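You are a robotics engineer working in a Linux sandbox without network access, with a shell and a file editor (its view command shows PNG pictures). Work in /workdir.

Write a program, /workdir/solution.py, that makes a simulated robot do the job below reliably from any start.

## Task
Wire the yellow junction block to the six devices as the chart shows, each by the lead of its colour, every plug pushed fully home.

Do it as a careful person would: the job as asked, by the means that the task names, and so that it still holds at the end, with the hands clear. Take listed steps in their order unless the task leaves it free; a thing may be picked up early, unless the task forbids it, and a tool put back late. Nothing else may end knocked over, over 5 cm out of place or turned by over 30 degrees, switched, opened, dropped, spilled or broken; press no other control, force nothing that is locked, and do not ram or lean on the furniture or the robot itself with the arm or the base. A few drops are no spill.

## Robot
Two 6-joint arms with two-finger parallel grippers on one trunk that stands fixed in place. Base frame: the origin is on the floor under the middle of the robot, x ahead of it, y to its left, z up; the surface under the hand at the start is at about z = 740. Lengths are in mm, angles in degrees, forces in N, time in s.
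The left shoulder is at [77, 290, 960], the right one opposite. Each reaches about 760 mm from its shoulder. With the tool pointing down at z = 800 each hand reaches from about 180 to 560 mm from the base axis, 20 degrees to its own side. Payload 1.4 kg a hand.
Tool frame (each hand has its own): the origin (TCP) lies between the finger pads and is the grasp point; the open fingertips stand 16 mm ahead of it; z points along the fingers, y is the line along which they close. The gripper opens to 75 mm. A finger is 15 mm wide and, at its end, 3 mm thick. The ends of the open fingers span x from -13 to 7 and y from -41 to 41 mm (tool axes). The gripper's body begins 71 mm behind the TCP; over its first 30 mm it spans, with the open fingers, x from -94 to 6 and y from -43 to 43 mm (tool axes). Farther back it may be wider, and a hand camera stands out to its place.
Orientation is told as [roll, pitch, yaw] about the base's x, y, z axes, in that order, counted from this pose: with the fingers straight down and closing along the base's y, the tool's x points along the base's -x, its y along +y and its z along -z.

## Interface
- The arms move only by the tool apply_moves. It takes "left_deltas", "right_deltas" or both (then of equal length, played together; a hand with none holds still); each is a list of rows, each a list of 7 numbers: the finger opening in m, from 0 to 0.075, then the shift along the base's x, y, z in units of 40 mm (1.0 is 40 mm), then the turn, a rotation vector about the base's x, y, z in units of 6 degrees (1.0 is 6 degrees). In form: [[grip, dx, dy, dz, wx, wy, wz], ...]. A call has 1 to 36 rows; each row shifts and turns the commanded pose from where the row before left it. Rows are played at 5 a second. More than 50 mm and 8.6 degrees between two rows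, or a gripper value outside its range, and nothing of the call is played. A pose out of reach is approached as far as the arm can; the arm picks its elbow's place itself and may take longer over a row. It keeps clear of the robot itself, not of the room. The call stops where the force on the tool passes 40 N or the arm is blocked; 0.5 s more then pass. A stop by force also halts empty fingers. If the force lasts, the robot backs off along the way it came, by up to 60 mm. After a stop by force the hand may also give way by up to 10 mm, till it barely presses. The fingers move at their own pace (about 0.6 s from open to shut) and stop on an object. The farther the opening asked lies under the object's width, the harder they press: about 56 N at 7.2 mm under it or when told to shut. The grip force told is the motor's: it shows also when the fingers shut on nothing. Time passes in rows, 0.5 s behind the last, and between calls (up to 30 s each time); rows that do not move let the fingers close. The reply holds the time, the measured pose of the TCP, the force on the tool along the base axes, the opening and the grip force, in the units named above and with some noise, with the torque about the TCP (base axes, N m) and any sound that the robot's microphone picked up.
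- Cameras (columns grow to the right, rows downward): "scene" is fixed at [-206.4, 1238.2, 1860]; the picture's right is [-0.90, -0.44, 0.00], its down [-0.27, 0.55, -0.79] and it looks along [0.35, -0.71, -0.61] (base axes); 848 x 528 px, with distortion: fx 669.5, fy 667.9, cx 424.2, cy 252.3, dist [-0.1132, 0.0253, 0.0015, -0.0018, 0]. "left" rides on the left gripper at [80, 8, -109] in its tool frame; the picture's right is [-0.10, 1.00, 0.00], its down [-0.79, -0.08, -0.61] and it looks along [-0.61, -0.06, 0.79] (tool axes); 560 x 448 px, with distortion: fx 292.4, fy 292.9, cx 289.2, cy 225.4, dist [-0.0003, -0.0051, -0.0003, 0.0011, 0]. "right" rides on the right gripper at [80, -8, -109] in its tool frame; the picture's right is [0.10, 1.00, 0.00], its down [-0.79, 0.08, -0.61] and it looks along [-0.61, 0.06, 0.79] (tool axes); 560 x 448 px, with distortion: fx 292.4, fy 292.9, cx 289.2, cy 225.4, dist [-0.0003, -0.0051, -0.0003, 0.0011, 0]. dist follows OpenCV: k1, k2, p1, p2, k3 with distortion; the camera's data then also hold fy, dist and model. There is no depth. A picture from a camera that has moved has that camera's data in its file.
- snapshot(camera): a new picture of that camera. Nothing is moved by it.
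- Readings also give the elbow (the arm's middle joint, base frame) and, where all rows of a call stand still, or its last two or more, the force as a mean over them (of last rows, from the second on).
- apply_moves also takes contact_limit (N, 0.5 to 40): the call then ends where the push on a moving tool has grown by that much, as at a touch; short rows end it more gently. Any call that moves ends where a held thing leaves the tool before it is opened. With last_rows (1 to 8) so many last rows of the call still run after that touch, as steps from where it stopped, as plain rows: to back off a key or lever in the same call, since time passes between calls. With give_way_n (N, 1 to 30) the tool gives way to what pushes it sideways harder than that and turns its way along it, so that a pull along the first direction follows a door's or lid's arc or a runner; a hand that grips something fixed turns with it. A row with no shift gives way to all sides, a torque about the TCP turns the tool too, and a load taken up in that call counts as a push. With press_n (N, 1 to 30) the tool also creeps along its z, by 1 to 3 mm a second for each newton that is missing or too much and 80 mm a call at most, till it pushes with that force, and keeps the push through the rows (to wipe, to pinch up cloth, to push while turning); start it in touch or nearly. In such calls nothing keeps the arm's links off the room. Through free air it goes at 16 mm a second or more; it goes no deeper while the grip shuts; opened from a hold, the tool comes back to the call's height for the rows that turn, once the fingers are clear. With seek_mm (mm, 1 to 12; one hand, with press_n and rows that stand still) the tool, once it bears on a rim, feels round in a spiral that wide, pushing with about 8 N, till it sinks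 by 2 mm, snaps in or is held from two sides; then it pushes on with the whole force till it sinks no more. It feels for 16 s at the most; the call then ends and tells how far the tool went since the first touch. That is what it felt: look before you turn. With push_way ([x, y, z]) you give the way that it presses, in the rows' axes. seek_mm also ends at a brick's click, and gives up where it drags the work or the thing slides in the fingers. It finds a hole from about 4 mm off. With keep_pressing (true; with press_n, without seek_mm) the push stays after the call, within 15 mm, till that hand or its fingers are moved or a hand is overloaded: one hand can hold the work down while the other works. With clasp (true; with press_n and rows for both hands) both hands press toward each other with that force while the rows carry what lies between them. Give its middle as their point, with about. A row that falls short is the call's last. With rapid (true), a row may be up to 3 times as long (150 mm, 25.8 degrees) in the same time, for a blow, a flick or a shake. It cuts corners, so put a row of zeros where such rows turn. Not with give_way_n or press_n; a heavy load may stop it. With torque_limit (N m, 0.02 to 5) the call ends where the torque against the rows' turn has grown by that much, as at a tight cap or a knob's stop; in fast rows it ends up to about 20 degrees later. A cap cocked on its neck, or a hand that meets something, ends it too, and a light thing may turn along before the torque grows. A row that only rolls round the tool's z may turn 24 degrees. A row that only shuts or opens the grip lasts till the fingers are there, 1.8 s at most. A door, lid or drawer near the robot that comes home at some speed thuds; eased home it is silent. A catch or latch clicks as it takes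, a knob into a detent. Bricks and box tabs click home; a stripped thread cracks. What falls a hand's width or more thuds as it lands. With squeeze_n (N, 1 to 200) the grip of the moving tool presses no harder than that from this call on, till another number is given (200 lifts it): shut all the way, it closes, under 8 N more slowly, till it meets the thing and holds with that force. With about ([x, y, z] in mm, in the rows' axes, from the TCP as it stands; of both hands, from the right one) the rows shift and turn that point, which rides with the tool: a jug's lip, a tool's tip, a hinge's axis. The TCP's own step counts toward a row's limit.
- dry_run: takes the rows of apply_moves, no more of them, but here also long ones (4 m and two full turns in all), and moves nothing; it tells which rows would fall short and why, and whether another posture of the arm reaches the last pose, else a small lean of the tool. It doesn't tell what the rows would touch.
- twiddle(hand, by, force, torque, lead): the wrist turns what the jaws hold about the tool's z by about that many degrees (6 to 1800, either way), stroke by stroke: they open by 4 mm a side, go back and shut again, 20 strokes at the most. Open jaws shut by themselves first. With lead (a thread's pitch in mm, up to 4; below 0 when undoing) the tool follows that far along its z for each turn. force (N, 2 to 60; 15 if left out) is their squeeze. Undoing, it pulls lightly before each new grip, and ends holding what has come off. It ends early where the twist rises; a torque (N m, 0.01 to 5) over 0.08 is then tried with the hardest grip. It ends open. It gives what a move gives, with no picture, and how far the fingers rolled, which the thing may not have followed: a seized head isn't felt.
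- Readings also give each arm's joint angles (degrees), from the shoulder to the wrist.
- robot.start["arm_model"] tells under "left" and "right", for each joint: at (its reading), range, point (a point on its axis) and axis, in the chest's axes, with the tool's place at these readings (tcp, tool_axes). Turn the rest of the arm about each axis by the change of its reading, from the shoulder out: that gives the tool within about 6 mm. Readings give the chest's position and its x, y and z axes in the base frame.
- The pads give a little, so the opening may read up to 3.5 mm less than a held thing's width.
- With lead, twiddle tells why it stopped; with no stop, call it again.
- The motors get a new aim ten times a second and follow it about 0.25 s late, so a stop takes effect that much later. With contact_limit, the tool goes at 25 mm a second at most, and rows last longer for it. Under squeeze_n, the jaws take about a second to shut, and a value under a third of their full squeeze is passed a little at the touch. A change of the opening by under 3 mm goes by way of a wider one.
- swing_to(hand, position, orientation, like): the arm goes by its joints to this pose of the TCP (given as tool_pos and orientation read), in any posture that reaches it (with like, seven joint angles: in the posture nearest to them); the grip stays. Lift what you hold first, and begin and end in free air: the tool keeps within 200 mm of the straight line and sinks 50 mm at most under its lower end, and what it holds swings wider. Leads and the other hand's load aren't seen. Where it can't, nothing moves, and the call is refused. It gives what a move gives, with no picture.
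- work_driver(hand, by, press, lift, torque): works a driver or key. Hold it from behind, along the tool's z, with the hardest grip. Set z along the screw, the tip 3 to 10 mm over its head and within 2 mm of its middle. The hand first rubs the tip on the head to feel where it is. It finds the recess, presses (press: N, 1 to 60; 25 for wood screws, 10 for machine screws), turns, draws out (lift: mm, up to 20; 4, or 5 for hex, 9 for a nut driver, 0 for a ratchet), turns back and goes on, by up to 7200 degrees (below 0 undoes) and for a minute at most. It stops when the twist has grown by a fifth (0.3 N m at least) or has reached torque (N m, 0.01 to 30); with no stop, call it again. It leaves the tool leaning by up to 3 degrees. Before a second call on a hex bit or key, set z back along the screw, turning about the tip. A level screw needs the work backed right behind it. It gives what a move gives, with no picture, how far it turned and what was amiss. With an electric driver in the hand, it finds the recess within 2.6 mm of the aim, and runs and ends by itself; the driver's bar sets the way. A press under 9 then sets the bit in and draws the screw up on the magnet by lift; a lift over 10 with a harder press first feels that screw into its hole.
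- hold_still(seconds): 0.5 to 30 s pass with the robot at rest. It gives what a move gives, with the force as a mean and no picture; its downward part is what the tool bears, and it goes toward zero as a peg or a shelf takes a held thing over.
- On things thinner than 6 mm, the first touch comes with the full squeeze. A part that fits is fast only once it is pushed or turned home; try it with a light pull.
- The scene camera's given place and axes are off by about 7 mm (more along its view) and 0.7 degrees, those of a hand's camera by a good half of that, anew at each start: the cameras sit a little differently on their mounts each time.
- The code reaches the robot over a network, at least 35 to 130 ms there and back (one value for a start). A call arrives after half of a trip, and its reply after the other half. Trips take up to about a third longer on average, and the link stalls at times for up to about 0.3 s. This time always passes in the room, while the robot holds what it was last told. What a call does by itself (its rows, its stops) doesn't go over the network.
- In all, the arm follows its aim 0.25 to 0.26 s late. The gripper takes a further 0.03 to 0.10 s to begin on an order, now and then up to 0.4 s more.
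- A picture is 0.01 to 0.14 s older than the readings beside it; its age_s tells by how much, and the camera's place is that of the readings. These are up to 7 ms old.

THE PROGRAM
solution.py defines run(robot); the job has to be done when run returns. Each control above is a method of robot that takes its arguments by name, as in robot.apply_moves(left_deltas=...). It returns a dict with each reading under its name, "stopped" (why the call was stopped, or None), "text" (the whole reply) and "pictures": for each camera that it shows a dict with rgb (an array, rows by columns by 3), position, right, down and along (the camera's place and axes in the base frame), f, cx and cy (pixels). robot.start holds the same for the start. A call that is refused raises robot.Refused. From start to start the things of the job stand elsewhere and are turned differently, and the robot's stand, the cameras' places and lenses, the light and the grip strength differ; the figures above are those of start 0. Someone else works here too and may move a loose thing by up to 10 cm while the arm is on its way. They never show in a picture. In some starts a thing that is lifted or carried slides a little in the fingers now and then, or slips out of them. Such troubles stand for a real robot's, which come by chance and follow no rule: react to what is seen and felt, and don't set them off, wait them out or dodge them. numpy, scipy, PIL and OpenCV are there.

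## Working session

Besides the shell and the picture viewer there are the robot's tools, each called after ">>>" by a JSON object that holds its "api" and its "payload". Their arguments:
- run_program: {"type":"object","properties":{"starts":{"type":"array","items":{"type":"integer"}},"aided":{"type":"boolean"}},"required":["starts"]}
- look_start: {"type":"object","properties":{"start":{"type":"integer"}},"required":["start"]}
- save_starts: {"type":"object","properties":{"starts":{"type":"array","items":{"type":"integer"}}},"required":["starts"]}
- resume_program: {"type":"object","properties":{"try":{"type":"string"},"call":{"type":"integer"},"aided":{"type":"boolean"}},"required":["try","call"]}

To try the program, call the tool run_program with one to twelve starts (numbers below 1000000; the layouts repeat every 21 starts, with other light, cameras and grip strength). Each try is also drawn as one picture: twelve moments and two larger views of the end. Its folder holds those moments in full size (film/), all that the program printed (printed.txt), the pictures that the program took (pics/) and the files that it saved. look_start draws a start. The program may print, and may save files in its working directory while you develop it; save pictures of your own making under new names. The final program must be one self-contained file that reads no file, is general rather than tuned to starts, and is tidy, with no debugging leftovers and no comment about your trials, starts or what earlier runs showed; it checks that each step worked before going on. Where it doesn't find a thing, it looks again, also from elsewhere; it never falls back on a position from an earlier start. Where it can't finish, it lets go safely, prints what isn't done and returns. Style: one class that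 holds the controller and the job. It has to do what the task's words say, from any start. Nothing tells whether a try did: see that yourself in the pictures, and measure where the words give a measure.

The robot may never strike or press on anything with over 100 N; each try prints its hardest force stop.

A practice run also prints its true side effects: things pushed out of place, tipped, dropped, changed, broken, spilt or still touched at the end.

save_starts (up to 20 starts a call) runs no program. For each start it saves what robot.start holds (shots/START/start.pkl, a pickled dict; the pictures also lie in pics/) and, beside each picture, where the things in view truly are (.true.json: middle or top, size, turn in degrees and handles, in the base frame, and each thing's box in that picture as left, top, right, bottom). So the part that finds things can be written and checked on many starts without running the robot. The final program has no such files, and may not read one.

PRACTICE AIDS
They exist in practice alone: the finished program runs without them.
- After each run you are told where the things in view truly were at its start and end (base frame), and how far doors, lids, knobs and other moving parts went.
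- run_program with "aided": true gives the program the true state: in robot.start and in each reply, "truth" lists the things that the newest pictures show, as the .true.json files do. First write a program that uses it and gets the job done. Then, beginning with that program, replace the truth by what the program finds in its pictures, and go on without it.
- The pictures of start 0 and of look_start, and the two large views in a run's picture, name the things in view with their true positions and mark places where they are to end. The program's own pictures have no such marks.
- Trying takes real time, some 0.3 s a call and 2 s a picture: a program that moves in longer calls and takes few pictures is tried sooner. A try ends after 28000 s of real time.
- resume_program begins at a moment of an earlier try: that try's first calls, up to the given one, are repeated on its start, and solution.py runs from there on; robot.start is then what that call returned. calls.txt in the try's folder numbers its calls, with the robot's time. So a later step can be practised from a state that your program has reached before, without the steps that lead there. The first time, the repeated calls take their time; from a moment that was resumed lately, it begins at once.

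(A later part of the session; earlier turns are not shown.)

```bash
cd /workdir && cat src/d_job.py
```

```text
    # ------------------------------------------------------------ looking at the bench

    def sight(self, hand):
        view = self.look(hand)
        return sight_of(view.lens, self.camera(view), self.hidden(view))

    def ends(self, colour):
        return [socket for socket, wanted in self.wanted.items() if wanted == colour]

    def missing(self, colour):
        return [socket for socket in self.ends(colour) if socket not in self.home]

    def survey(self, thorough):
        """The loose plugs, seen from above. Also checks the filled sockets; both hands end parked."""
        self.sights = []
        places = [(-190, 130, 170, 18)] + thorough * [(-210, 90, 230, -3), (-210, 350, 230, -3), (-170, 340, 170, 18)]
        for hand, side in SIDE.items():
            for x, y, z, lean in places:
                if self.visit(hand, tool_pose((x, side * y, z), lean)):
                    self.sights.append(self.sight(hand))
            self.park(hand)
        self.sights += [self.sight(hand) for hand in SIDE]
        self.home = {socket for socket in self.pushed if self.shows_stub(socket, "any")}
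        unsure = [socket for socket in self.home if not self.shows_stub(socket, self.wanted[socket])]
        colours = [colour for colour in COLOURS if self.missing(colour) or set(unsure) & set(self.ends(colour))]
        found = distinct([plug for sight in self.sights
                          for plug in find_plugs(sight, (-170, sight.camera[1, 3]), 240, colours)
                          if plug.match > 0.75 and middle_of(plug.pose)[0] < -22 and is_solid(self.sights, plug)])
        for socket in unsure:
            colour = self.wanted[socket]
            if sum(plug.colour == colour and plug.match > 0.9 for plug in found) > len(self.missing(colour)):
                self.home.remove(socket)
        plugs = []
        for colour in colours:
            plugs += [plug for plug in found if plug.colour == colour][:len(self.missing(colour))]
        for plug in plugs:
            plug.obstruction = obstruction(self.sights, plug.pose, plug.colour)
        if self.popped:
            tugged = {k for lost in self.pushed - self.home for k in self.ends(self.wanted[lost])}
            self.doubtful |= tugged or self.home
            self.popped = False
        return plugs

    def shows_stub(self, socket, colour):
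        """Whether the pictures show a cable of this colour leaving a socket."""
        points = (self.socket(socket) + grid(np.array([-56, -3, 0]), 1.5 * Y, 2 * X, 5, 8)
                  + np.array([-3, 0, 3])[:, None, None, None] * Z)
        return occupied(self.sights, points, colour).max((0, 2)).mean() > 0.4

    def crowding(self, spots, colour):
        """How much lies on the bench about each spot, the lead of this colour aside."""
        corner, cell = np.array([-340.0, -460, 5]), 4
        points = grid(corner, cell * Y, cell * X, 240, 90)
        total, weight = 0.003, 0.01
        for sight in self.sights:
            others = np.clip(sight.solid - cv2.dilate(sight.shares[colour], np.ones((5, 5), np.uint8)), 0, 1)
            shown = seen_at(sight, np.where(sight.on_bench, others, np.nan), points)
            near = np.isfinite(shown) * np.exp(-np.abs(points[..., 1] - sight.camera[1, 3]) / 100)
            total, weight = total + np.nan_to_num(shown) * near, weight + near
        crowd = cv2.GaussianBlur((total / weight).astype(np.float32), (0, 0), 18 / cell)
        return np.nan_to_num(sample(crowd, (spots[None, :, ::-1] - corner[1::-1]) / cell)[0], nan=1)

    # ------------------------------------------------------------ what the arms can do

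    def can_reach(self, hand, pose):
        """Whether the joints reach a pose, with the camera clear of the trunk."""
        camera = self.station @ pose @ self.mount(hand)
        return (camera[0, 3] > 205 or pose[2, 3] > 150) and self.posture(hand, pose, 4) is not None

    def can_take(self, hand, plug, lean=LEAN):
        """Whether the hand gets down to a plug, clear of the boxes and of the plugs in them."""
        pose = plug @ inverse(held(lean))
        corners = carry(pose, np.vstack([finger_corners(AJAR, side) for side in (1, -1)]))
        edges = corners + np.linspace(0, 1, 8)[:, None, None, None] * (corners[:, None] - corners)
        if ((edges[..., 0] > -3) & (edges[..., 2] < BOX_TOP)).any():
            return False
        for socket in self.home:
            x, y, _ = carry(inverse(plug), self.socket(socket) - np.outer((10, 25, 42), X)).T
            if ((-55 < x) & (x < 6) & (np.abs(y) < 31)).any():
                return False
        return all(self.can_reach(hand, shifted(pose, height * Z)) for height in (0, 110))

    def grasp_of(self, hand, plug):
        """The plug's pose as the fingers will leave it, for they may come a little askew; or None."""
        return next((pose for pose in (turned(plug, angle) for angle in (0, 10, -10, 20, -20))
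                     if self.can_take(hand, pose)), None)

    def can_plug(self, hand, socket):
        return all(self.can_reach(hand, frame(place=self.socket(socket) + off) @ inverse(held(LEAN)))
                   for off in (5 * X, 40 * Z - 60 * X))

    def handy(self, spot, socket, headings):
        """The share of `headings` at which a plug on `spot` can be taken straight to a socket."""
        return max((np.mean([self.can_take(hand, lying(spot, yaw)) for yaw in headings])
                    for hand in self.pluggers[socket]), default=0)

    def aloft(self, hand, x, y, z, early=0):
        """Pose for a hanging lead: the higher the hand, the more its fingers point up and away."""
        rise = ramp(z, 100, HOIST_Z)
        bearing = heading(carry(self.station, (x, y, z)) - self.arms[hand].model.points[0])
        return tool_pose((x, y, z), LEAN + 85 * rise + early * (1 - rise), min(0.5, 1.5 * rise) * bearing)

    def way_up(self, hand):
        """Poses that hoist a lead. The plug is soon tilted up, so that cables slide off its tail."""
        x, y, z = self.tool(hand)[:3, 3]
        way = [shifted(self.tool(hand), 25 * Z)]
        for height in (115, 200, 400, HOIST_Z):
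            poses = [self.aloft(hand, (x - 130) / 2, y, height, early) for early in (35, 20, 0)]
            way.append(next((pose for pose in poses if self.can_reach(hand, pose)), poses[-1]))
        return way

    def way_down(self, hand, spot, socket):
        """Poses that lay a hanging lead's lower plug on `spot`, pointing ahead, and end near a socket."""
        x, y = spot
        span = self.sockets[socket] - y
        return [self.aloft(hand, *place) for place in (
            (x + 35, y, HOIST_Z), (x + 35, y, 490), (x - 20, y, 420), (x - 55, y + 0.3 * span, 300),
            (-150, y + 0.8 * span, 170))]

    # ------------------------------------------------------------ handling a lead

    def holding(self, hand):
        return self.arms[hand].grip == 0 and self.reply[hand + "_width"] > 1

    def check_hold(self, hand):
        if not self.holding(hand):
            raise Trouble(f"the lead has slipped out of the {hand} hand")

    def shut_on(self, hand, widths):
        self.set_grip(hand, 0)
        self.note('width', self.reply[hand + "_width"])
        if not widths[0] < self.reply[hand + "_width"] < widths[1]:
            self.set_grip(hand, AJAR)
            raise Trouble(f"the {hand} fingers did not get a clean hold")

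    def pinch(self, hand, grasp, lean, widths):
        """Sets the fingers on the bench about `grasp` and shuts them; returns its pose in the tool frame."""
        pose = grasp @ inverse(held(lean))
        self.go(hand, shifted(pose, 18 * Z), rest=1)
        self.move(hand, shifted(pose, 2 * Z), shifted(pose, -6 * Z), step=3, contact_limit=7, rest=2)
        tool = self.tool(hand)
        height = carry(tool, FINGERTIP)[2]
        self.note('touch', 'height', height.round(1))
        if height > 9:
            raise Trouble(f"something is in the way of the {hand} fingers")
        self.shut_on(hand, widths)
        along = (carry(tool, FINGERTIP) - carry(pose, FINGERTIP)) @ grasp[:3, 0]
        lean -= turn_of(pose[:3, :3].T @ tool[:3, :3])[1]
        return held(lean, HOLD_AT + along, height if height > 4 else TOUCH_Z)

    def hover(self, job):
        """Brings the fingers over their place and looks again."""
        pose = job.grasp @ inverse(held(job.lean))
        self.go(job.hand, shifted(pose, 110 * Z), shifted(pose, CARRY_Z * Z), grip=AJAR, rest=2)
        return self.sight(job.hand)

    def take_plug(self, job):
        seen = [plug.pose for plug in find_plugs(self.hover(job), middle_of(job.grasp), 40, [job.colour], True)
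                if plug.match > 0.75 and plug.pose[:3, 0] @ job.plug[:3, 0] > 0.9
                and np.linalg.norm(middle_of(plug.pose) - middle_of(job.plug)) < 20]
        if not seen:
            raise Trouble(f"the {job.colour} plug has moved")
        yaw = heading(seen[0][:3, 0])
        plug = lying(seen[0][:3, 3] - 20 * level(yaw), yaw)
        tilt = np.interp(np.degrees(np.arcsin(-seen[0][2, 0])), *TILT_SCALE)
        self.note('tilt', tilt.round(1))
        return tilted(self.pinch(job.hand, plug @ inverse(job.plug) @ job.grasp, job.lean, PLUG_WIDTHS), tilt)

    def take_cable(self, job):
        points = carry(job.grasp, grid(np.array([-28, -8, 3 - PLUG_RADIUS]), Y, X, 17, 16))
        across = occupied([self.hover(job)], points, job.colour).mean(0)
        if across.max() < 0.5:
            raise Trouble(f"the {job.colour} lead has moved")
        grasp = job.grasp @ frame(place=np.average(np.arange(-8, 9), weights=across ** 2) * Y)
        return self.pinch(job.hand, grasp, job.lean, (1, PLUG_WIDTHS[1]))

    def take_from_socket(self, job):
        hand, hold = job.hand, held(job.lean)
        pose = job.grasp @ inverse(hold)
        self.go(hand, shifted(pose, (-40, 0, 90)), shifted(pose, (-10, 0, 30)), grip=AJAR, rest=1)
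        self.move(hand, pose, step=4, contact_limit=9, rest=2)
        if np.linalg.norm(gap(self.tool(hand), pose)[0]) > 6:
            raise Trouble(f"something is in the way of the {hand} fingers")
        self.settle(hand, pose)
        self.shut_on(hand, PLUG_WIDTHS)
        self.pull_out(hand, hold, job.grasp[:3, 3])
        self.pushed.discard(job.source)
        return hold

    def draw(self, hand, *poses):
        """Moves what the hand holds gently; gives up where it is caught twice."""
        for _ in range(2):
            corners = np.array([pose[:3, 3] for pose in (self.tool(hand), *poses)])
            cut_short = self.move(hand, *poses, step=20, contact_limit=10)
            self.check_hold(hand)
            if not cut_short:
                return
            self.note('caught', cut_short)
            away = np.linalg.norm(corners - self.tool(hand)[:3, 3], axis=1)
            legs = np.diff(corners, axis=0)
            leg = (away[:-1] + away[1:] - np.linalg.norm(legs, axis=1)).argmin()
            self.go_by(hand, -legs[leg] * min(30, away[leg]) / max(1, np.linalg.norm(legs[leg])), step=15)
            poses = poses[leg:]
        raise Trouble(f"the lead in the {hand} hand is caught")

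    def hoist(self, hand, way_down):
        """Draws the held lead out from under the others, and lays it on top of them."""
        *way_up, top = self.way_up(hand)
        self.draw(hand, *way_up, top)
        shift, turn = gap(top, way_down[0])
        shares = (1 - np.cos(np.linspace(0, np.pi, 14 + int(np.linalg.norm(shift) / 30))[1:])) / 2
        glide = [frame(spin(share * turn) @ top[:3, :3], top[:3, 3] + share * shift) for share in shares]
        self.go(hand, *glide, step=48, rest=6)
        self.go(hand, *way_down[1:3], step=12)
        self.go(hand, *way_down[3:], step=20)
        self.check_hold(hand)

    def carry_to(self, hand, hold, goal):
        """Carries what the hand holds over the leads to above `goal`, clear of the boxes."""
        start, end = (shifted(pose, (min(0, -60 - pose[0, 3]), 0, max(0, CARRY_Z - pose[2, 3])))
                      for pose in (self.tool(hand) @ hold, goal))
        turn = heading(end[:3, 0]) - heading(start[:3, 0])
        halfway = frame(spin(-turn / 2 * Z) @ end[:3, :3], (start[:3, 3] + end[:3, 3]) / 2)
        way = [start, end] if abs(turn) < 150 else [start, halfway, end]
        self.draw(hand, *(pose @ inverse(hold) for pose in way))

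    def put_down(self, job, hold):
        """Lays what the hand holds on a good place; if it is caught on the way, where it is."""
        hand = job.hand
        with suppress(Trouble):
            self.carry_to(hand, hold, self.resting_place(job))
        above = self.tool(hand) @ hold
        pose = lying(middle_of(above), heading(above[:3, 0])) @ inverse(hold)
        self.move(hand, shifted(pose, 18 * Z), step=15)
        self.move(hand, pose, step=4, contact_limit=7)
        self.let_go(hand)

    def let_go(self, hand):
        self.set_grip(hand, max(AJAR, self.arms[hand].grip))
        tool = self.tool(hand)
        back = shifted(tool, -40 * tool[:3, 2])
        way = back, shifted(back, max(0, 120 - back[2, 3]) * Z)
        self.move(hand, *(pose for pose in way if self.posture(hand, pose) is not None))

    # ------------------------------------------------------------ plugging in

    def socket_seen(self, hand, hold, socket):
        """Brings the held plug before a socket; returns where the hand's camera sees that."""
        centre = self.socket(socket)
        before, aside = (frame(place=centre + off) @ inverse(hold) for off in (-34 * X, (-36, 18 * SIDE[hand], 18)))
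        self.go(hand, shifted(before, -16 * X), step=15)
        for pose in (before, aside):
            self.go(hand, pose, step=15, rest=2)
            places, _ = self.rings_in(self.look(hand), centre[1] + 22, centre[1] - 22, 22)
            self.note('socket', socket, (places - centre[1:]).round(1).tolist())
            near = [place for place in places if np.linalg.norm(place - centre[1:]) < 6]
            if near:
                centre = np.r_[0, near[0]]
                break
        if pose is aside:
            self.go(hand, before, step=15)
        return centre

    def press(self, hand, hold, place, forces, trail=STILL):
        """Pushes the held plug at `place` along x with one force after the other; returns how deep it reads."""
        pose = frame(place=place) @ inverse(hold)
        self.follow(hand, [shifted(self.aim_for(hand, pose, hold[:3, 3], force), trail) for force in forces])
        return (self.tool(hand) @ hold)[0, 3]

    def pull_out(self, hand, hold, place):
        popped = self.popped
        for force in range(6, 27, 4):
            depth = self.press(hand, hold, place, [2 - force, -force, -force])
            self.note('pull', force, depth.round(1), 'pop' in self.heard)
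            if depth < -20:
                self.go(hand, frame(place=place - 30 * X) @ inverse(hold))
                self.popped = popped
                return
        self.press(hand, hold, place, [-12, 0, 5, 10, 15, 15, 7, 0])
        self.let_go(hand)
        raise Trouble(f"the plug in the {hand} hand is stuck")

    def push(self, hand, hold, place):
        """Pushes the held plug in at `place`, then pulls lightly. Tells whether it snapped, and whether it sticks."""
        near = frame(place=place - (PIN + 4) * X) @ inverse(hold)
        self.go(hand, near, step=8, rest=2)
        self.settle(hand, near)
        self.check_hold(hand)
        trail = gap(self.aim_for(hand, near), self.arms[hand].aim)[0]
        self.go_by(hand, (PIN + 4) * X, step=5)
        snapped = "snap" in self.heard
        deep = self.press(hand, hold, place, [2, 4, 6, 8, 10, 12, 14, 15, 15, 15], trail)
        snapped |= "snap" in self.heard
        depth = self.press(hand, hold, place, [11, 7, 3, 0, -2, -4, -4, -4], trail)
        self.note('push', place[1:].round(1), snapped, 'deep', deep.round(1), 'pulled', depth.round(1))
        if snapped and depth > -14 and "pop" not in self.heard:
            self.press(hand, hold, place, [-2, 0, 1, 1], trail)
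            return True, True
        self.pull_out(hand, hold, place)
        return False, depth > -14

    def plug_in(self, hand, hold, socket):
        """A pin that misses the hole is tried a little aside; one that wedges in it, tilted."""
        self.carry_to(hand, hold, frame(place=self.socket(socket)))
        self.check(hand, hold, self.wanted[socket], 'carried')
        centre = self.socket_seen(hand, hold, socket)
        shifts, tilts = [2.5 * Z, -2.5 * Z, 2.5 * Y, -2.5 * Y], [8, -7]
        shift, tilt = STILL, 0
        while True:
            home, wedged = self.push(hand, hold @ frame(spin(tilt * Y)), centre + shift)
            if home:
                break
            if wedged and tilts:
                tilt = tilts.pop(0)
            elif shifts and not wedged:
                shift, tilt = shifts.pop(0), 0
            else:
                raise Trouble(f"the {self.wanted[socket]} plug did not go in")
        self.pushed.add(socket)
        self.doubtful.discard(socket)
        self.let_go(hand)

    # ------------------------------------------------------------ choosing what to do

    def tried(self, what, place):
        """How often something has been tried near a place."""
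        return sum(own == what and np.linalg.norm(spot[:2] - place[:2]) < 25 for own, spot in self.tries)

    def landing(self, hand, colour):
        """The socket for the held plug and the way down that leave the other plug best placed; or None."""
        choices = []
        for first, second in permutations(self.ends(colour)):
            if hand in self.pluggers[first]:
                outward = np.sign(self.sockets[second] - self.sockets[first])
                spots = np.array([(x, self.sockets[first] + outward * apart)
                                  for x in (-90, -110, -130) for apart in range(90, 300, 10)])
                costs = (5 * self.crowding(spots, colour) + np.abs(spots[:, 1] - self.sockets[second]) / 1200
                         - spots[:, 0] / 1000 + [0.3 * self.tried(("lay", colour), spot) for spot in spots])
                choices += [(cost, first, second, outward, spot) for cost, spot in zip(costs, spots)]
        best = None
        for cost, first, second, outward, spot in sorted(choices, key=lambda choice: choice[0]):
            if best and cost > best.cost:
                break
            way = self.way_down(hand, spot, first)
            if all(self.can_reach(hand, pose) for pose in way):
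                cost += 2 * (1 - self.handy(spot + (10, 0), second, (0, 25 * outward, 45 * outward)))
                if best is None or cost < best.cost:
                    best = SimpleNamespace(cost=cost, socket=first, spot=spot, way=way)
        return best

    def resting_place(self, job):
        """A clear place for what the hand holds, from which it is easily taken to its socket."""
        sockets = [socket for socket in self.ends(job.colour) if socket not in self.pushed & self.home]
        anchors = [self.socket(socket)[:2] for socket in self.ends(job.colour) if socket not in sockets]
        nearest = min(sockets, key=lambda socket: abs(self.sockets[socket] - self.tool(job.hand)[1, 3]))
        spots = np.array([(x, y) for x in range(-160, -60, 20) for y in range(-360, 400, 20)], float)
        costs = (5 * self.crowding(spots, job.colour) + np.linalg.norm(spots - (-90, self.sockets[nearest]), axis=1) / 400
                 + [0.3 * self.tried(("lay", job.colour), spot) for spot in spots])
        best, least = job.grasp, np.inf
        for cost, k, yaw in sorted((cost + abs(yaw) / 60, k, yaw) for k, cost in enumerate(costs) for yaw in range(-90, 91, 30)):
            if cost > least:
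                break
            goal = lying(spots[k], yaw)
            if all(np.linalg.norm(spots[k] - anchor) < CABLE - 80 for anchor in anchors) and self.can_take(job.hand, goal, job.lean):
                cost += 2 * (1 - max(self.handy(spots[k], socket, (yaw - 35, yaw, yaw + 35)) for socket in sockets))
                if cost < least:
                    best, least = goal, cost
        self.tries.append((("lay", job.colour), middle_of(best)))
        return best

    def hindrance(self, plugs):
        """For each loose lead: how much the later ones get buried, at best, if it is the next."""
        def cover(colour, plug):
            loop = loop_between(*(self.sockets[k] for k in self.ends(colour)))
            body = carry(plug.pose, np.outer((-45, -30, -15, 0), X))[:, None, :2]
            return np.exp(-(np.linalg.norm(loop - body, axis=2).min() / 25) ** 2)

        colours = list({plug.colour: None for plug in plugs if len(self.missing(plug.colour)) == 2})
        free = np.array([[1 - 0.8 * cover(colour, plug) for plug in plugs] for colour in colours])
        now = np.array([1 - 0.7 * min(1, plug.obstruction) for plug in plugs])
        least = {}
        for order in permutations(range(len(colours))) if colours else ():
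            cost = 0.0
            for place, k in enumerate(order[1:], 1):
                buried = 1 - (now * free[list(order[:place])].prod(0))[[plug.colour == colours[k] for plug in plugs]]
                cost += buried.prod() + 0.1 * buried.sum()
            least[colours[order[0]]] = min(cost, least.get(colours[order[0]], cost))
        return least

    def job(self, take, colour, hand, grasp, cost, landing=None, **details):
        """One step: take hold, hoist the lead if there is a landing, then plug in if there is a socket, else lay down.

        A half-wired lead comes first, and what has failed before gets dearer.
        """
        cost += (self.tried(("take", colour), middle_of(grasp)) - 5 * (len(self.missing(colour)) == 1)
                 - SIDE[hand] * grasp[1, 3] / 5000 + (landing.cost if landing else 0))
        details = {"lean": LEAN, "socket": landing and landing.socket, "rescue": True, **details}
        return SimpleNamespace(take=take, colour=colour, hand=hand, grasp=grasp, cost=cost, landing=landing, **details)

    def plug_jobs(self, plugs, landing):
        """Steps that take a lying plug to its socket, or only to a better place."""
        hindrance = self.hindrance(plugs)
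        for plug, hand in product(plugs, SIDE):
            colour, sockets, cost = plug.colour, self.missing(plug.colour), 3 * plug.obstruction
            job = partial(self.job, self.take_plug, colour, hand, plug=plug.pose)
            grasp = self.grasp_of(hand, plug.pose)
            if grasp is None:
                if self.can_take(hand, plug.pose, STEEP):
                    yield job(plug.pose, cost + 2.4, lean=STEEP)
            elif len(sockets) == 1 and hand in self.pluggers[sockets[0]]:
                yield job(grasp, cost, socket=sockets[0], rescue=False)
            elif len(sockets) == 2 and landing(hand, colour):
                yield job(grasp, cost + hindrance[colour], landing(hand, colour), rescue=False)
            else:
                yield job(grasp, cost + 2.2)

    def socket_jobs(self, landing):
        """Steps that pull a plug out again: to hoist its lead anew, or to seat it afresh."""
        for socket in self.home:
            colour = self.wanted[socket]
            for hand in self.pluggers[socket]:
                job = partial(self.job, self.take_from_socket, colour, hand, frame(place=self.socket(socket)), source=socket)
                if self.missing(colour) and landing(hand, colour):
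                    yield job(2.0, landing(hand, colour))
                elif not self.missing(colour) and socket in self.doubtful:
                    yield job(10.0, socket=socket)

    def cable_jobs(self, landing):
        """Steps that take a loose lead by its cable and lay it out anew."""
        for colour in COLOURS:
            for piece in cable_pieces(self.sights, colour) if len(self.missing(colour)) == 2 else ():
                for hand in SIDE:
                    lean = next((lean for lean in (LEAN, STEEP) if self.can_take(hand, piece, lean)), None)
                    if lean:
                        cost = RESCUE + 3 * obstruction(self.sights, piece, colour) + 3 * (not landing(hand, colour))
                        yield self.job(self.take_cable, colour, hand, piece, cost, landing(hand, colour), lean=lean, socket=None)

    def next_job(self, plugs):
        landing = lru_cache(None)(self.landing)
        jobs = [*self.plug_jobs(plugs, landing), *self.socket_jobs(landing)]
        if all(job.cost > RESCUE for job in jobs):
            jobs += self.cable_jobs(landing)
        return min(jobs, key=lambda job: job.cost, default=None)

    # ------------------------------------------------------------ the job

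    def carry_out(self, job):
        hold = job.take(job)
        try:
            if job.landing:
                self.tries.append((("lay", job.colour), job.landing.spot))
                self.hoist(job.hand, job.landing.way)
            if job.socket is not None:
                self.plug_in(job.hand, hold, job.socket)
        finally:
            if self.holding(job.hand):
                self.put_down(job, hold)

    def wire(self):
        """Looks, does the best step, and looks again, until every plug is seen in its socket."""
        thorough = False
        for _ in range(60):
            plugs = self.survey(thorough)
            self.note('plugs', [(p.colour, middle_of(p.pose)[:2].round().tolist(), round(heading(p.pose[:3, 0])), round(p.match, 2), round(p.obstruction, 2)) for p in plugs], sorted(self.home), 'lost', self.pushed - self.home, 'doubt', self.doubtful)
            loose = len(self.wanted) - len(self.home)
            if not loose and not self.doubtful:
                break
            job = self.next_job(plugs)
            if not thorough and (job is None or job.rescue and len(plugs) < loose):
                thorough = True
                continue
            if job is None:
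                break
            thorough = False
            self.note('== job', job.take.__name__[5:], job.colour, middle_of(job.grasp)[:2].round(), job.hand[0], job.socket, round(float(job.cost), 1), job.landing and job.landing.spot.round())
            if job.rescue:
                self.tries.append((("take", job.colour), middle_of(job.grasp)))
            try:
                self.carry_out(job)
            except Trouble as trouble:
                print(f"Trying again: {trouble}.")
                self.note('TROUBLE', trouble)
                self.tries.append((("take", job.colour), middle_of(job.grasp)))
                self.let_go(job.hand)
        self.note('== end')

    def work(self):
        try:
            self.prepare()
            self.wire()
        except Trouble as trouble:
            print(f"Stopped: {trouble}.")
            for hand in SIDE:
                with suppress(Trouble):
                    self.let_go(hand)
                    self.park(hand)
        undone = [colour for colour in COLOURS if not self.wanted or set(self.ends(colour)) - (self.home - self.doubtful)]
        print(f"Not done: the {', '.join(undone)} lead(s)." if undone else "All six leads are plugged in.")
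```

>>> {"api": "run_program", "payload": {"starts": [136,127,132,134,137,140,143,146]}}

```text
start 136: the program ran to its end; ended at 1087 s after 462 calls; force stops 0; side effects: none; picture: runs/017_start136/film.png
truly, at the start (base frame, mm): grey lead middle [310.0, 18.0, 744.0]; grey plug middle [443.0, -7.0, 747.0], turned -116.0 degrees; grey plug middle [415.0, -73.0, 747.0], turned -116.0 degrees; orange lead middle [346.0, 242.0, 743.0]; orange plug middle [479.0, 283.0, 747.0], turned -90.0 degrees; orange plug middle [478.0, 199.0, 747.0], turned -90.0 degrees; green lead middle [266.0, -354.0, 743.0]; green plug middle [381.0, -276.0, 747.0], turned -74.0 degrees; green plug middle [405.0, -357.0, 747.0], turned -74.0 degrees; purple lead middle [285.0, 364.0, 743.0]; purple plug middle [416.0, 406.0, 747.0], turned -90.0 degrees; purple plug middle [417.0, 322.0, 747.0], turned -90.0 degrees; black lead middle [339.0, 77.0, 744.0]; black plug middle [465.0, 141.0, 747.0], turned -77.0 degrees; black plug middle [471.0, 65.0, 747.0], turned -79.0 degrees; yellow lead middle [341.0, -120.0, 743.0]
truly, at the end (base frame, mm): grey lead middle [403.0, -23.0, 758.0]; grey plug middle [513.0, 120.0, 778.0], turned -90.0 degrees; grey plug middle [514.0, -166.0, 780.0], turned -90.0 degrees; orange lead middle [403.0, 225.0, 766.0]; orange plug middle [514.0, 82.0, 780.0], turned 90.0 degrees; orange plug middle [514.0, 370.0, 780.0], turned 91.0 degrees; green lead middle [396.0, 167.0, 759.0]; green plug middle [514.0, 292.0, 780.0], turned -89.0 degrees; green plug middle [514.0, 44.0, 780.0], turned -90.0 degrees; purple lead middle [396.0, 118.0, 772.0]; purple plug middle [514.0, 6.0, 780.0], turned -90.0 degrees; purple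 plug middle [514.0, 215.0, 780.0], turned 91.0 degrees; black lead middle [406.0, -185.0, 775.0]; black plug middle [513.0, -33.0, 781.0], turned 92.0 degrees; black plug middle [514.0, -320.0, 780.0], turned -90.0 degrees; yellow lead middle [394.0, -169.0, 770.0]
Trying again: the lead has slipped out of the right hand.
Trying again: the lead has slipped out of the left hand.
Trying again: something is in the way of the right fingers.
Trying again: the lead has slipped out of the right hand.
All six leads are plugged in.

start 127: the simulator could not run this start; take another

start 132: the simulator could not run this start; take another

start 134: the program ran to its end; ended at 1352 s after 597 calls; force stops 0; side effects: none; picture: runs/017_start134/film.png
truly, at the start (base frame, mm): grey lead middle [294.0, -34.0, 744.0]; grey plug middle [444.0, -16.0, 747.0], turned -96.0 degrees; grey plug middle [403.0, -98.0, 747.0], turned -95.0 degrees; orange lead middle [278.0, 157.0, 744.0]; orange plug middle [414.0, 176.0, 747.0], turned -102.0 degrees; orange plug middle [396.0, 72.0, 747.0], turned -110.0 degrees; green lead middle [255.0, -189.0, 743.0]; green plug middle [393.0, -198.0, 747.0], turned -111.0 degrees; green plug middle [362.0, -276.0, 747.0], turned -111.0 degrees; purple lead middle [325.0, 356.0, 743.0]; purple plug middle [460.0, 388.0, 747.0], turned -94.0 degrees; purple plug middle [454.0, 305.0, 747.0], turned -94.0 degrees; black lead middle [332.0, 69.0, 743.0]; black plug middle [457.0, 121.0, 747.0], turned -90.0 degrees; black plug middle [470.0, 35.0, 747.0], turned -90.0 degrees; yellow lead middle [323.0, -94.0, 743.0]
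truly, at the end (base frame, mm): grey lead middle [404.0, -22.0, 758.0]; grey plug middle [513.0, 119.0, 780.0], turned -89.0 degrees; grey plug middle [514.0, -166.0, 780.0], turned -91.0 degrees; orange lead middle [402.0, 216.0, 778.0]; orange plug middle [514.0, 370.0, 780.0], turned -89.0 degrees; orange plug middle [513.0, 82.0, 779.0], turned -90.0 degrees; green lead middle [396.0, 167.0, 760.0]; green plug middle [514.0, 293.0, 780.0], turned -90.0 degrees; green plug middle [514.0, 44.0, 780.0], turned -90.0 degrees; purple lead middle [411.0, 137.0, 772.0]; purple plug middle [514.0, 6.0, 780.0], turned -90.0 degrees; purple plug middle [514.0, 216.0, 780.0], turned 90.0 degrees; black lead middle [402.0, -171.0, 764.0]; black plug middle [513.0, -32.0, 779.0], turned -93.0 degrees; black plug middle [511.0, -319.0, 780.0], turned -92.0 degrees; yellow lead middle [386.0, -152.0, 759.0]
Trying again: the lead has slipped out of the right hand.
Trying again: the lead has slipped out of the right hand.
Trying again: the lead has slipped out of the right hand.
Trying again: the lead in the right hand is caught.
Trying again: something is in the way of the right fingers.
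Trying again: something is in the way of the right fingers.
All six leads are plugged in.

start 137: the simulator could not run this start; take another

start 140: the program ran to its end; ended at 1107 s after 476 calls; force stops 0; side effects: none; picture: runs/017_start140/film.png
truly, at the start (base frame, mm): grey lead middle [327.0, -66.0, 743.0]; grey plug middle [456.0, -15.0, 747.0], turned -86.0 degrees; grey plug middle [462.0, -99.0, 747.0], turned -86.0 degrees; orange lead middle [251.0, 286.0, 743.0]; orange plug middle [384.0, 246.0, 747.0], turned -124.0 degrees; orange plug middle [336.0, 176.0, 747.0], turned -124.0 degrees; green lead middle [284.0, -331.0, 743.0]; green plug middle [411.0, -276.0, 747.0], turned -84.0 degrees; green plug middle [420.0, -360.0, 747.0], turned -84.0 degrees; purple lead middle [288.0, 403.0, 743.0]; purple plug middle [425.0, 425.0, 747.0], turned -98.0 degrees; purple plug middle [412.0, 342.0, 747.0], turned -98.0 degrees; black lead middle [340.0, 54.0, 743.0]; black plug middle [470.0, 102.0, 747.0], turned -87.0 degrees; black plug middle [474.0, 18.0, 747.0], turned -87.0 degrees; yellow lead middle [299.0, -216.0, 743.0]
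truly, at the end (base frame, mm): grey lead middle [404.0, -22.0, 763.0]; grey plug middle [514.0, -166.0, 780.0], turned 90.0 degrees; grey plug middle [514.0, 120.0, 780.0], turned 90.0 degrees; orange lead middle [404.0, 226.0, 759.0]; orange plug middle [514.0, 370.0, 780.0], turned -89.0 degrees; orange plug middle [514.0, 82.0, 780.0], turned -91.0 degrees; green lead middle [398.0, 174.0, 769.0]; green plug middle [514.0, 44.0, 780.0], turned -91.0 degrees; green plug middle [514.0, 292.0, 780.0], turned 91.0 degrees; purple lead middle [395.0, 123.0, 783.0]; purple plug middle [514.0, 6.0, 780.0], turned -90.0 degrees; purple plug middle [514.0, 216.0, 780.0], turned 90.0 degrees; black lead middle [407.0, -180.0, 765.0]; black plug middle [514.0, -320.0, 780.0], turned 89.0 degrees; black plug middle [514.0, -32.0, 780.0], turned -90.0 degrees; yellow lead middle [408.0, -156.0, 761.0]
Trying again: the lead has slipped out of the right hand.
Trying again: the lead has slipped out of the left hand.
Trying again: the lead has slipped out of the right hand.
Trying again: the green plug has moved.
All six leads are plugged in.

start 143: the program ran to its end; ended at 1302 s after 547 calls; force stops 1, the hardest at 40 N; side effects: none; picture: runs/017_start143/film.png
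truly, at the start (base frame, mm): grey lead middle [284.0, -37.0, 743.0]; grey plug middle [414.0, 3.0, 747.0], turned -97.0 degrees; grey plug middle [417.0, -83.0, 747.0], turned -90.0 degrees; orange lead middle [272.0, 185.0, 745.0]; orange plug middle [386.0, 263.0, 747.0], turned -69.0 degrees; orange plug middle [405.0, 198.0, 747.0], turned -73.0 degrees; green lead middle [273.0, -279.0, 743.0]; green plug middle [411.0, -263.0, 747.0], turned -101.0 degrees; green plug middle [395.0, -346.0, 747.0], turned -101.0 degrees; purple lead middle [332.0, 371.0, 743.0]; purple plug middle [458.0, 429.0, 747.0], turned -83.0 degrees; purple plug middle [469.0, 346.0, 747.0], turned -83.0 degrees; black lead middle [308.0, 123.0, 743.0]; black plug middle [444.0, 120.0, 747.0], turned -107.0 degrees; black plug middle [423.0, 42.0, 747.0], turned -106.0 degrees; yellow lead middle [261.0, -59.0, 744.0]
truly, at the end (base frame, mm): grey lead middle [407.0, -20.0, 766.0]; grey plug middle [513.0, -166.0, 779.0], turned -91.0 degrees; grey plug middle [514.0, 120.0, 780.0], turned 90.0 degrees; orange lead middle [422.0, 236.0, 771.0]; orange plug middle [514.0, 82.0, 780.0], turned -91.0 degrees; orange plug middle [514.0, 369.0, 780.0], turned 90.0 degrees; green lead middle [396.0, 165.0, 769.0]; green plug middle [513.0, 293.0, 781.0], turned -89.0 degrees; green plug middle [514.0, 44.0, 780.0], turned -90.0 degrees; purple lead middle [406.0, 113.0, 774.0]; purple plug middle [514.0, 6.0, 780.0], turned 89.0 degrees; purple plug middle [514.0, 216.0, 780.0], turned -89.0 degrees; black lead middle [408.0, -182.0, 779.0]; black plug middle [514.0, -32.0, 780.0], turned 90.0 degrees; black plug middle [514.0, -320.0, 780.0], turned -90.0 degrees; yellow lead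 middle [389.0, -159.0, 769.0]
Trying again: the lead has slipped out of the right hand.
Trying again: the lead has slipped out of the right hand.
Trying again: the lead has slipped out of the left hand.
Trying again: something is in the way of the left fingers.
Trying again: something is in the way of the left fingers.
Trying again: the left fingers did not get a clean hold.
All six leads are plugged in.

start 146: the simulator could not run this start; take another
```

```bash
cd /workdir && ls runs | tail -12; for r in runs/017*; do echo $r; ls $r | head -20 | tr '\n' ' '; echo; done; cat lg.sh
```

```text
016_start113
016_start115
016_start118
016_start119
017_start127
017_start132
017_start134
017_start136
017_start137
017_start140
017_start143
017_start146
runs/017_start127
cal.pkl dev.txt pics printed.txt solution.py 
runs/017_start132
cal.pkl dev.txt pics printed.txt solution.py 
runs/017_start134
cal.pkl calls.txt dev.txt film film.png log.pkl pics printed.txt solution.py 
runs/017_start136
cal.pkl calls.txt dev.txt film film.png log.pkl pics printed.txt solution.py 
runs/017_start137
cal.pkl dev.txt pics printed.txt solution.py 
runs/017_start140
cal.pkl calls.txt dev.txt film film.png log.pkl pics printed.txt solution.py 
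runs/017_start143
cal.pkl calls.txt dev.txt film film.png log.pkl pics printed.txt solution.py 
runs/017_start146
cal.pkl dev.txt pics printed.txt solution.py 
grep '^#' runs/$1/dev.txt | grep -E "${2:-job|TROUBLE|touch|push|socket|hover}" | sed 's/np.float64//g' | cut -c3-${3:-140}
```

```bash
cd /workdir && sh lg.sh 017_start134 'job|TROUBLE|touch|caught|push|pull' 150
```

```text
77.7 == job plug yellow [ -79. -159.] r 5 0.9 [ -90. -275.]
90.0 touch height 0.8
119.8 TROUBLE drop 12
122.7 TROUBLE the lead has slipped out of the right hand
136.4 == job plug grey [-90. -37.] l 0 1.6 [ -90. -185.]
149.7 touch height 1.8
203.2 push [95.9 38.4] True deep 6.4 pulled -2.5
216.9 == job plug grey [ -85. -160.] r 9 -5.0 None
228.6 touch height 1.5
247.6 push [-191.6   38. ] True deep 4.4 pulled -4.1
261.0 == job plug black [-66.  10.] r 10 1.4 [-90. -56.]
272.8 touch height 1.8
306.2 TROUBLE drop 20
308.8 TROUBLE the lead has slipped out of the right hand
321.9 == job plug purple [-75. 363.] l 3 1.0 [-90. 211.]
332.6 touch height 0.0
388.4 push [-18.8  39.2] True deep 5.4 pulled -4.5
402.6 == job plug purple [-86. 181.] l 7 -4.5 None
413.7 touch height 0.1
432.1 push [192.5  38.5] True deep 4.7 pulled -3.6
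445.8 == job plug green [-172. -301.] r 2 1.5 [-90. 119.]
455.2 touch height 1.3
513.4 push [19. 38.] False deep -1.5 pulled -24.0
514.6 pull 6 -34.4 False
524.4 push [19.  40.5] True deep 6.5 pulled -4.1
537.9 == job plug green [-95. 114.] l 6 -5.0 None
548.7 touch height 0.6
569.5 push [269.5  38.6] True deep 5.8 pulled -1.9
583.4 == job plug black [-81. -80.] r 4 1.1 [-130. -347.]
593.8 touch height 1.5
638.1 TROUBLE drop carried
640.6 TROUBLE the lead has slipped out of the right hand
652.1 == job plug black [-124. -314.] r 10 1.6 [-90. -86.]
662.0 touch height 1.3
718.2 push [-344.6   37.8] True deep 3.4 pulled -4.2
762.2 == job plug black [-109. -106.] r 4 0.5 [-110. -327.]
776.4 touch height 1.5
796.8 caught stopped in row 31 (right hand): the force on the tool changed by as much as was asked; the commanded pose now lies on the row's line, a
802.0 caught stopped in row 4 (right hand): the force on the tool changed by as much as was asked; the commanded pose now lies on the row's line, as
824.5 TROUBLE the lead in the right hand is caught
837.0 == job plug black [-120.  -48.] r 4 -5.0 None
848.5 touch height 6.9
872.8 push [-57.  38.] False deep -2.7 pulled -25.1
874.1 pull 6 -37.2 False
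886.6 push [-57.   40.5] True deep 5.4 pulled -3.8
901.6 == job plug orange [-80.  68.] l 1 1.5 [-90. 347.]
923.4 touch height 4.6
1015.0 push [57. 38.] True deep 4.9 pulled -4.3
1030.6 == job plug orange [-90. 321.] l 11 -5.1 None
1040.9 touch height 0.4
1059.7 push [345.3  38.5] True deep 5.1 pulled -3.0
1103.7 == job from_socket black [-20. -57.] r 4 -2.8 [-110. -297.]
1114.7 TROUBLE something is in the way of the right fingers
1156.4 == job from_socket black [-20. -57.] r 4 -0.8 [-110. -297.]
1167.3 TROUBLE something is in the way of the right fingers
1208.0 == job plug yellow [ -47. -256.] r 5 1.1 [ -90. -235.]
1221.6 touch height 8.2
1285.8 push [-95.  38.] True deep 4.2 pulled -4.4
1300.7 == job plug yellow [ -68. -212.] r 8 -5.0 None
1310.0 touch height 7.7
1335.5 push [-268.4   38. ] True deep 0.5 pulled -6.1
```

```bash
cd /workdir && for s in 127 132 137 146; do echo "== $s"; cat runs/017_start$s/printed.txt | tail -5; ls -la --time-style=full-iso runs/017_start$s/dev.txt runs/017_start$s/cal.pkl | cut -c24-; ls runs/017_start$s/pics | tail -1; sh lg.sh 017_start$s 'job|TROUBLE|touch|caught|push|pull' 110 | tail -8; done
```

```text
== 127
Trying again: the lead has slipped out of the right hand.
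Trying again: the black plug did not go in.
Trying again: the lead has slipped out of the right hand.
Trying again: the black plug did not go in.
t 12820342 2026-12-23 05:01:03.886684226 +0000 runs/017_start127/cal.pkl
t    40964 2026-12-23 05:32:05.086752251 +0000 runs/017_start127/dev.txt
442_right.png
819.0 push [-57.  38.] False deep -0.7 pulled -8.1
820.4 pull 6 -10.4 False
821.7 pull 10 -48.8 False
832.7 push [-57.  38.] False deep 0.1 pulled -9.3
834.1 pull 6 -10.9 False
835.4 pull 10 -12.7 False
836.8 pull 14 -71.8 False
855.9 TROUBLE the black plug did not go in
== 132
Trying again: the lead has slipped out of the right hand.
Trying again: the lead has slipped out of the right hand.
Trying again: the lead has slipped out of the left hand.
t 12820484 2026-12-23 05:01:03.154684199 +0000 runs/017_start132/cal.pkl
t    37746 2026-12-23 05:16:30.362718088 +0000 runs/017_start132/dev.txt
404_right.png
684.7 pull 6 -42.0 False
695.7 push [-346.7   40.4] True deep 1.3 pulled -5.9
710.0 == job plug black [-126.  -83.] r 4 -4.9 None
719.9 touch height 0.8
739.9 push [-57.  38.] False deep -3.0 pulled -24.2
741.1 pull 6 -37.8 False
750.7 push [-57.   40.5] True deep 5.0 pulled -4.8
765.6 == job plug grey [-128. -214.] r 9 0.7 [-130.   58.]
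== 137
Trying again: something is in the way of the right fingers.
Trying again: something is in the way of the right fingers.
Trying again: the yellow plug has moved.
Trying again: the yellow plug has moved.
Trying again: the yellow plug has moved.
t 12820481 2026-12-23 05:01:33.698685315 +0000 runs/017_start137/cal.pkl
t    44288 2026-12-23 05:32:06.774752313 +0000 runs/017_start137/dev.txt
469_right.png
838.7 TROUBLE the yellow plug has moved
855.9 == job plug yellow [-160. -246.] r 5 2.4 [ -90. -255.]
863.2 TROUBLE the yellow plug has moved
880.4 == job plug yellow [-160. -246.] r 5 3.3 [ -90. -255.]
887.9 TROUBLE the yellow plug has moved
905.1 == job cable yellow [-128. -403.] r None 3.5 [ -90. -255.]
916.4 touch height 0.5
985.0 == job plug yellow [-113. -233.] r 5 1.8 [ -90. -375.]
== 146
Trying again: the lead has slipped out of the right hand.
Trying again: the lead has slipped out of the left hand.
Trying again: the lead has slipped out of the right hand.
Trying again: something is in the way of the right fingers.
t 12820489 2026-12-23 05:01:43.646685679 +0000 runs/017_start146/cal.pkl
t    41235 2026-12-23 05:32:46.246753756 +0000 runs/017_start146/dev.txt
445_right.png
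786.8 touch height 0.9
847.4 push [-345.2   37.6] True deep 1.5 pulled -6.2
864.1 == job plug black [-124.  -87.] r 4 -5.0 None
874.6 touch height 1.5
896.2 push [-59.3  38.4] True deep 5.7 pulled -4.0
912.0 == job plug grey [ -47. -160.] r 9 0.6 [-130.  -21.]
936.0 touch height 11.9
936.0 TROUBLE something is in the way of the right fingers
```

View /workdir/runs/017_start134/film.png

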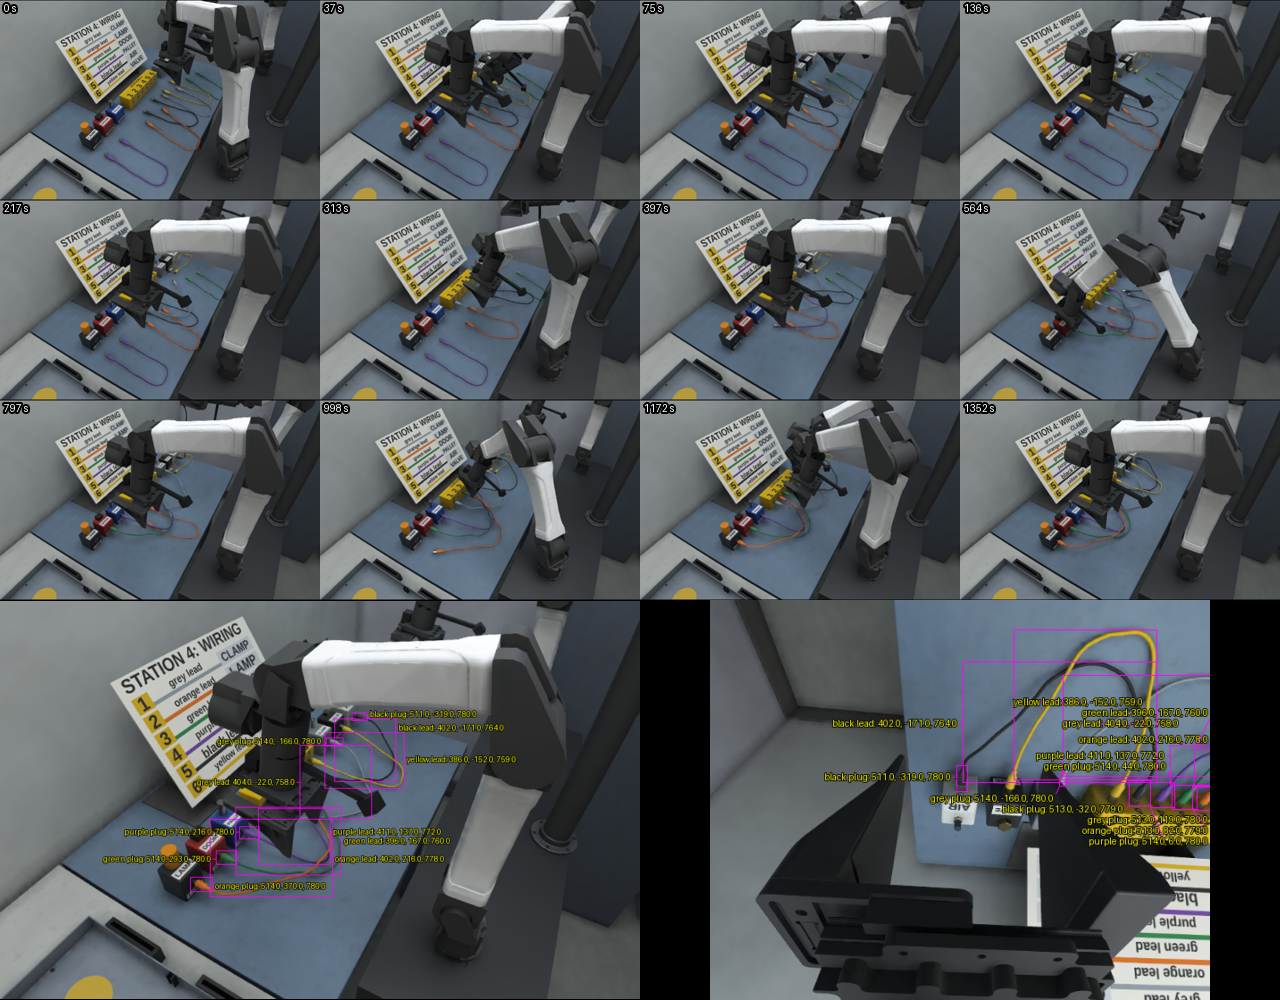

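```bash
cd /workdir && for s in 127 132 137 146; do echo "== $s"; tail -4 runs/017_start$s/dev.txt | cut -c1-220; ls -la --time-style=full-iso runs/017_start$s/pics | tail -2 | cut -c24-; done; free -g; nproc; df -h /workdir | tail -1; du -sh runs; cat src/dev.py
```

```text
== 127
LOOK 82 right 
  t 868.9 r n 10 {} tcp [-191.9 -346.9  245.1] lag [0.  1.3 0.3] F [-2.0, -0.2, -1.4] w 75.0 0.1 
LOOK 83 left 
LOOK 84 right 
t    276 1970-01-01 00:00:00.000000000 +0000 442_right.json
t 374940 1970-01-01 00:00:00.000000000 +0000 442_right.png
== 132
LOOK 86 right 
# 765.6 plugs [('green', [-95.0, -378.0], 16, 0.99, 0.0), ('green', [-121.0, -299.0], 17, 0.97, 0.16), ('grey', [-107.0, -195.0], 7, 0.91, 0.39), ('grey', [-128.0, -214.0], 33, 0.86, 0.16)] [1, 3, 4, 5, 7, 8, 10, 11] los
# 765.6 == job plug grey [-128. -214.] r 9 0.7 [-130.   58.]
  t 770.0 r n 11 {} tcp [-134.3 -217.9   93.9] lag [0.9 1.  0.8] F [-0.3, 0.2, 0.6] w 26.2 0.1 
t    272 1970-01-01 00:00:00.000000000 +0000 404_right.json
t 385717 1970-01-01 00:00:00.000000000 +0000 404_right.png
== 137
# 985.0 plugs [('orange', [-174.0, 157.0], -146, 0.98, 2.56), ('orange', [-219.0, 131.0], -118, 0.98, 2.2), ('yellow', [-231.0, -137.0], -171, 0.99, 0.02), ('yellow', [-113.0, -233.0], -64, 0.98, 0.0)] [0, 2, 3, 4, 6, 8,
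# 985.0 == job plug yellow [-113. -233.] r 5 1.8 [ -90. -375.]
  t 991.5 r n 16 {} tcp [-116.  -228.1   95.1] lag [ 0.5  0.1 -0.3] F [-0.1, -0.1, 1.0] w 25.9 0.0 
LOOK 119 right 
t    278 1970-01-01 00:00:00.000000000 +0000 469_right.json
t 324699 1970-01-01 00:00:00.000000000 +0000 469_right.png
== 146
LOOK 99 right 
  t 949.7 r n 10 {} tcp [-181.9 -330.9  245.8] lag [-0.9  1.  -0.5] F [-0.8, -0.6, -1.2] w 75.0 0.1 
LOOK 100 left 
LOOK 101 right 
t    276 1970-01-01 00:00:00.000000000 +0000 445_right.json
t 304250 1970-01-01 00:00:00.000000000 +0000 445_right.png
               total        used        free      shared  buff/cache   available
Mem:               3           0           3           0           0           3
Swap:              0           0           0
2
/dev/vda        252G  5.0G   77G   7% /
3.5G	runs


import pickle, time
SPY=False
class Dev(Wiring):
    def __init__(s, robot):
        s.log=[]; s.out=open('dev.txt','w')
        s.aided='truth' in robot.start
        class R:
            def __getattr__(_,k): return getattr(robot,k)
            def snapshot(_,**o):
                s.snap=robot.snapshot(**o); return s.snap
        super().__init__(R())
    def say(s,*a):
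        print(*a,file=s.out,flush=True)
    def play(s, h, rows, **o):
        r=super().play(h,rows,**o); R=s.reply
        T=s.tool(h); e=gap(s.reading(h),s.arms[h].aim)
        s.say('  t',R['time'],h[0],'n',len(rows),o,'tcp',T[:3,3].round(1),'lag',e[0].round(1),'F',R[h+'_contact_force'],'w',R[h+'_width'],R[h+'_grip_force'],(R['stopped'] or '')[:110], *[l for l in s.heard.split('\n') if not l.startswith(('left_','right_','chest','time','left joints','right joints','stopped'))])
        return r
    def look(s,h,tag=''):
        v=super().look(h); v.tag=tag; v.time=s.reply['time']
        v.truth=None
        s.log.append(v); s.say('LOOK',len(s.log)-1,h,tag)
        return v
    def truth(s):
        r=s.robot.snapshot(camera='scene'); out=[]
        for t in r.get('truth',[]):
            if 'plug' in t['name']:
                out.append((t['name'].split()[0],carry(inverse(s.station),t['centre']),t['yaw']+90-heading(s.station[:3,0]),t['tilt']))
        return out
    def note(s,*a):
        s.say('#',s.reply['time'],*a)
    def check(s,h,hold,colour,tag):
        if not (s.aided and SPY): return
        v=s.look(h,tag+' '+colour); v.hold=hold; v.colour=colour
        c=carry(s.tool(h)@hold,-18*X)
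        tr=[(n,p,y,t) for n,p,y,t in s.truths(v) if n==colour and np.linalg.norm(p-c)<40]
        v.truth=tr; v.model=c
        s.say('#   ',tag,'model',c.round(1),'truth',[(p.round(1).tolist(),round(y),t) for n,p,y,t in tr])
    def spy(s,colour,h,tag,n=1):
        if not s.aided: return
        for k in range(n):
            s.robot.snapshot(camera='scene'); T=s.tool(h)[:3,3]
            s.say('#   ',tag,'tcp',T.round(),[(p.round().tolist(),round(y),t) for n_,p,y,t in s.truths(None) if n_==colour and np.linalg.norm(p-T)>60])
            if k<n-1: s.go_by(h,STILL,2)
    def truths(s,v):
        return [(t['name'].split()[0],carry(inverse(s.station),t['centre']),t['yaw']+90-heading(s.station[:3,0]),t['tilt']) for t in s.snap.get('truth',[]) if 'plug' in t['name']]
    def dump(s,name='log.pkl'):
        st={k:v for k,v in s.__dict__.items() if k not in('robot','out','reply','log','views','snap','sights','aided','popped','heard')}
        def slim(v):
            d=dict(v.__dict__); d['rgb']=None; return SimpleNamespace(**d)
        st['views']=[slim(v) for v in s.views]; st['log']=[slim(v) for v in s.log]
        st['reply']={k:v for k,v in s.reply.items() if k!='pictures'}
        pickle.dump(st,open(name,'wb'))
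    def restore(s,name):
        st=pickle.load(open(name,'rb')); st.pop('reply'); st.pop('log'); s.__dict__.update(st)
        for v in s.views: v.rgb=v.lens['rgb'].astype(np.float32)
    def report(s):
        s.say('station',s.station[:3,3].round(1),round(heading(s.station[:3,0]),2),'sag',s.sag.round(2),'sockets',np.round(s.sockets,1))
        for h,a in s.arms.items(): s.say(h,a.offsets.round(2),a.mount_error.round(2),None if a.fingertips is None else a.fingertips[2].round(1).tolist())
        s.say('views',[(len(v.sockets),round(float(np.abs(project(v.lens,s.camera(v),[s.socket(k) for k in v.sockets])-list(v.sockets.values())).max()),1)) for v in s.views])
np.set_printoptions(suppress=True,linewidth=200)
```

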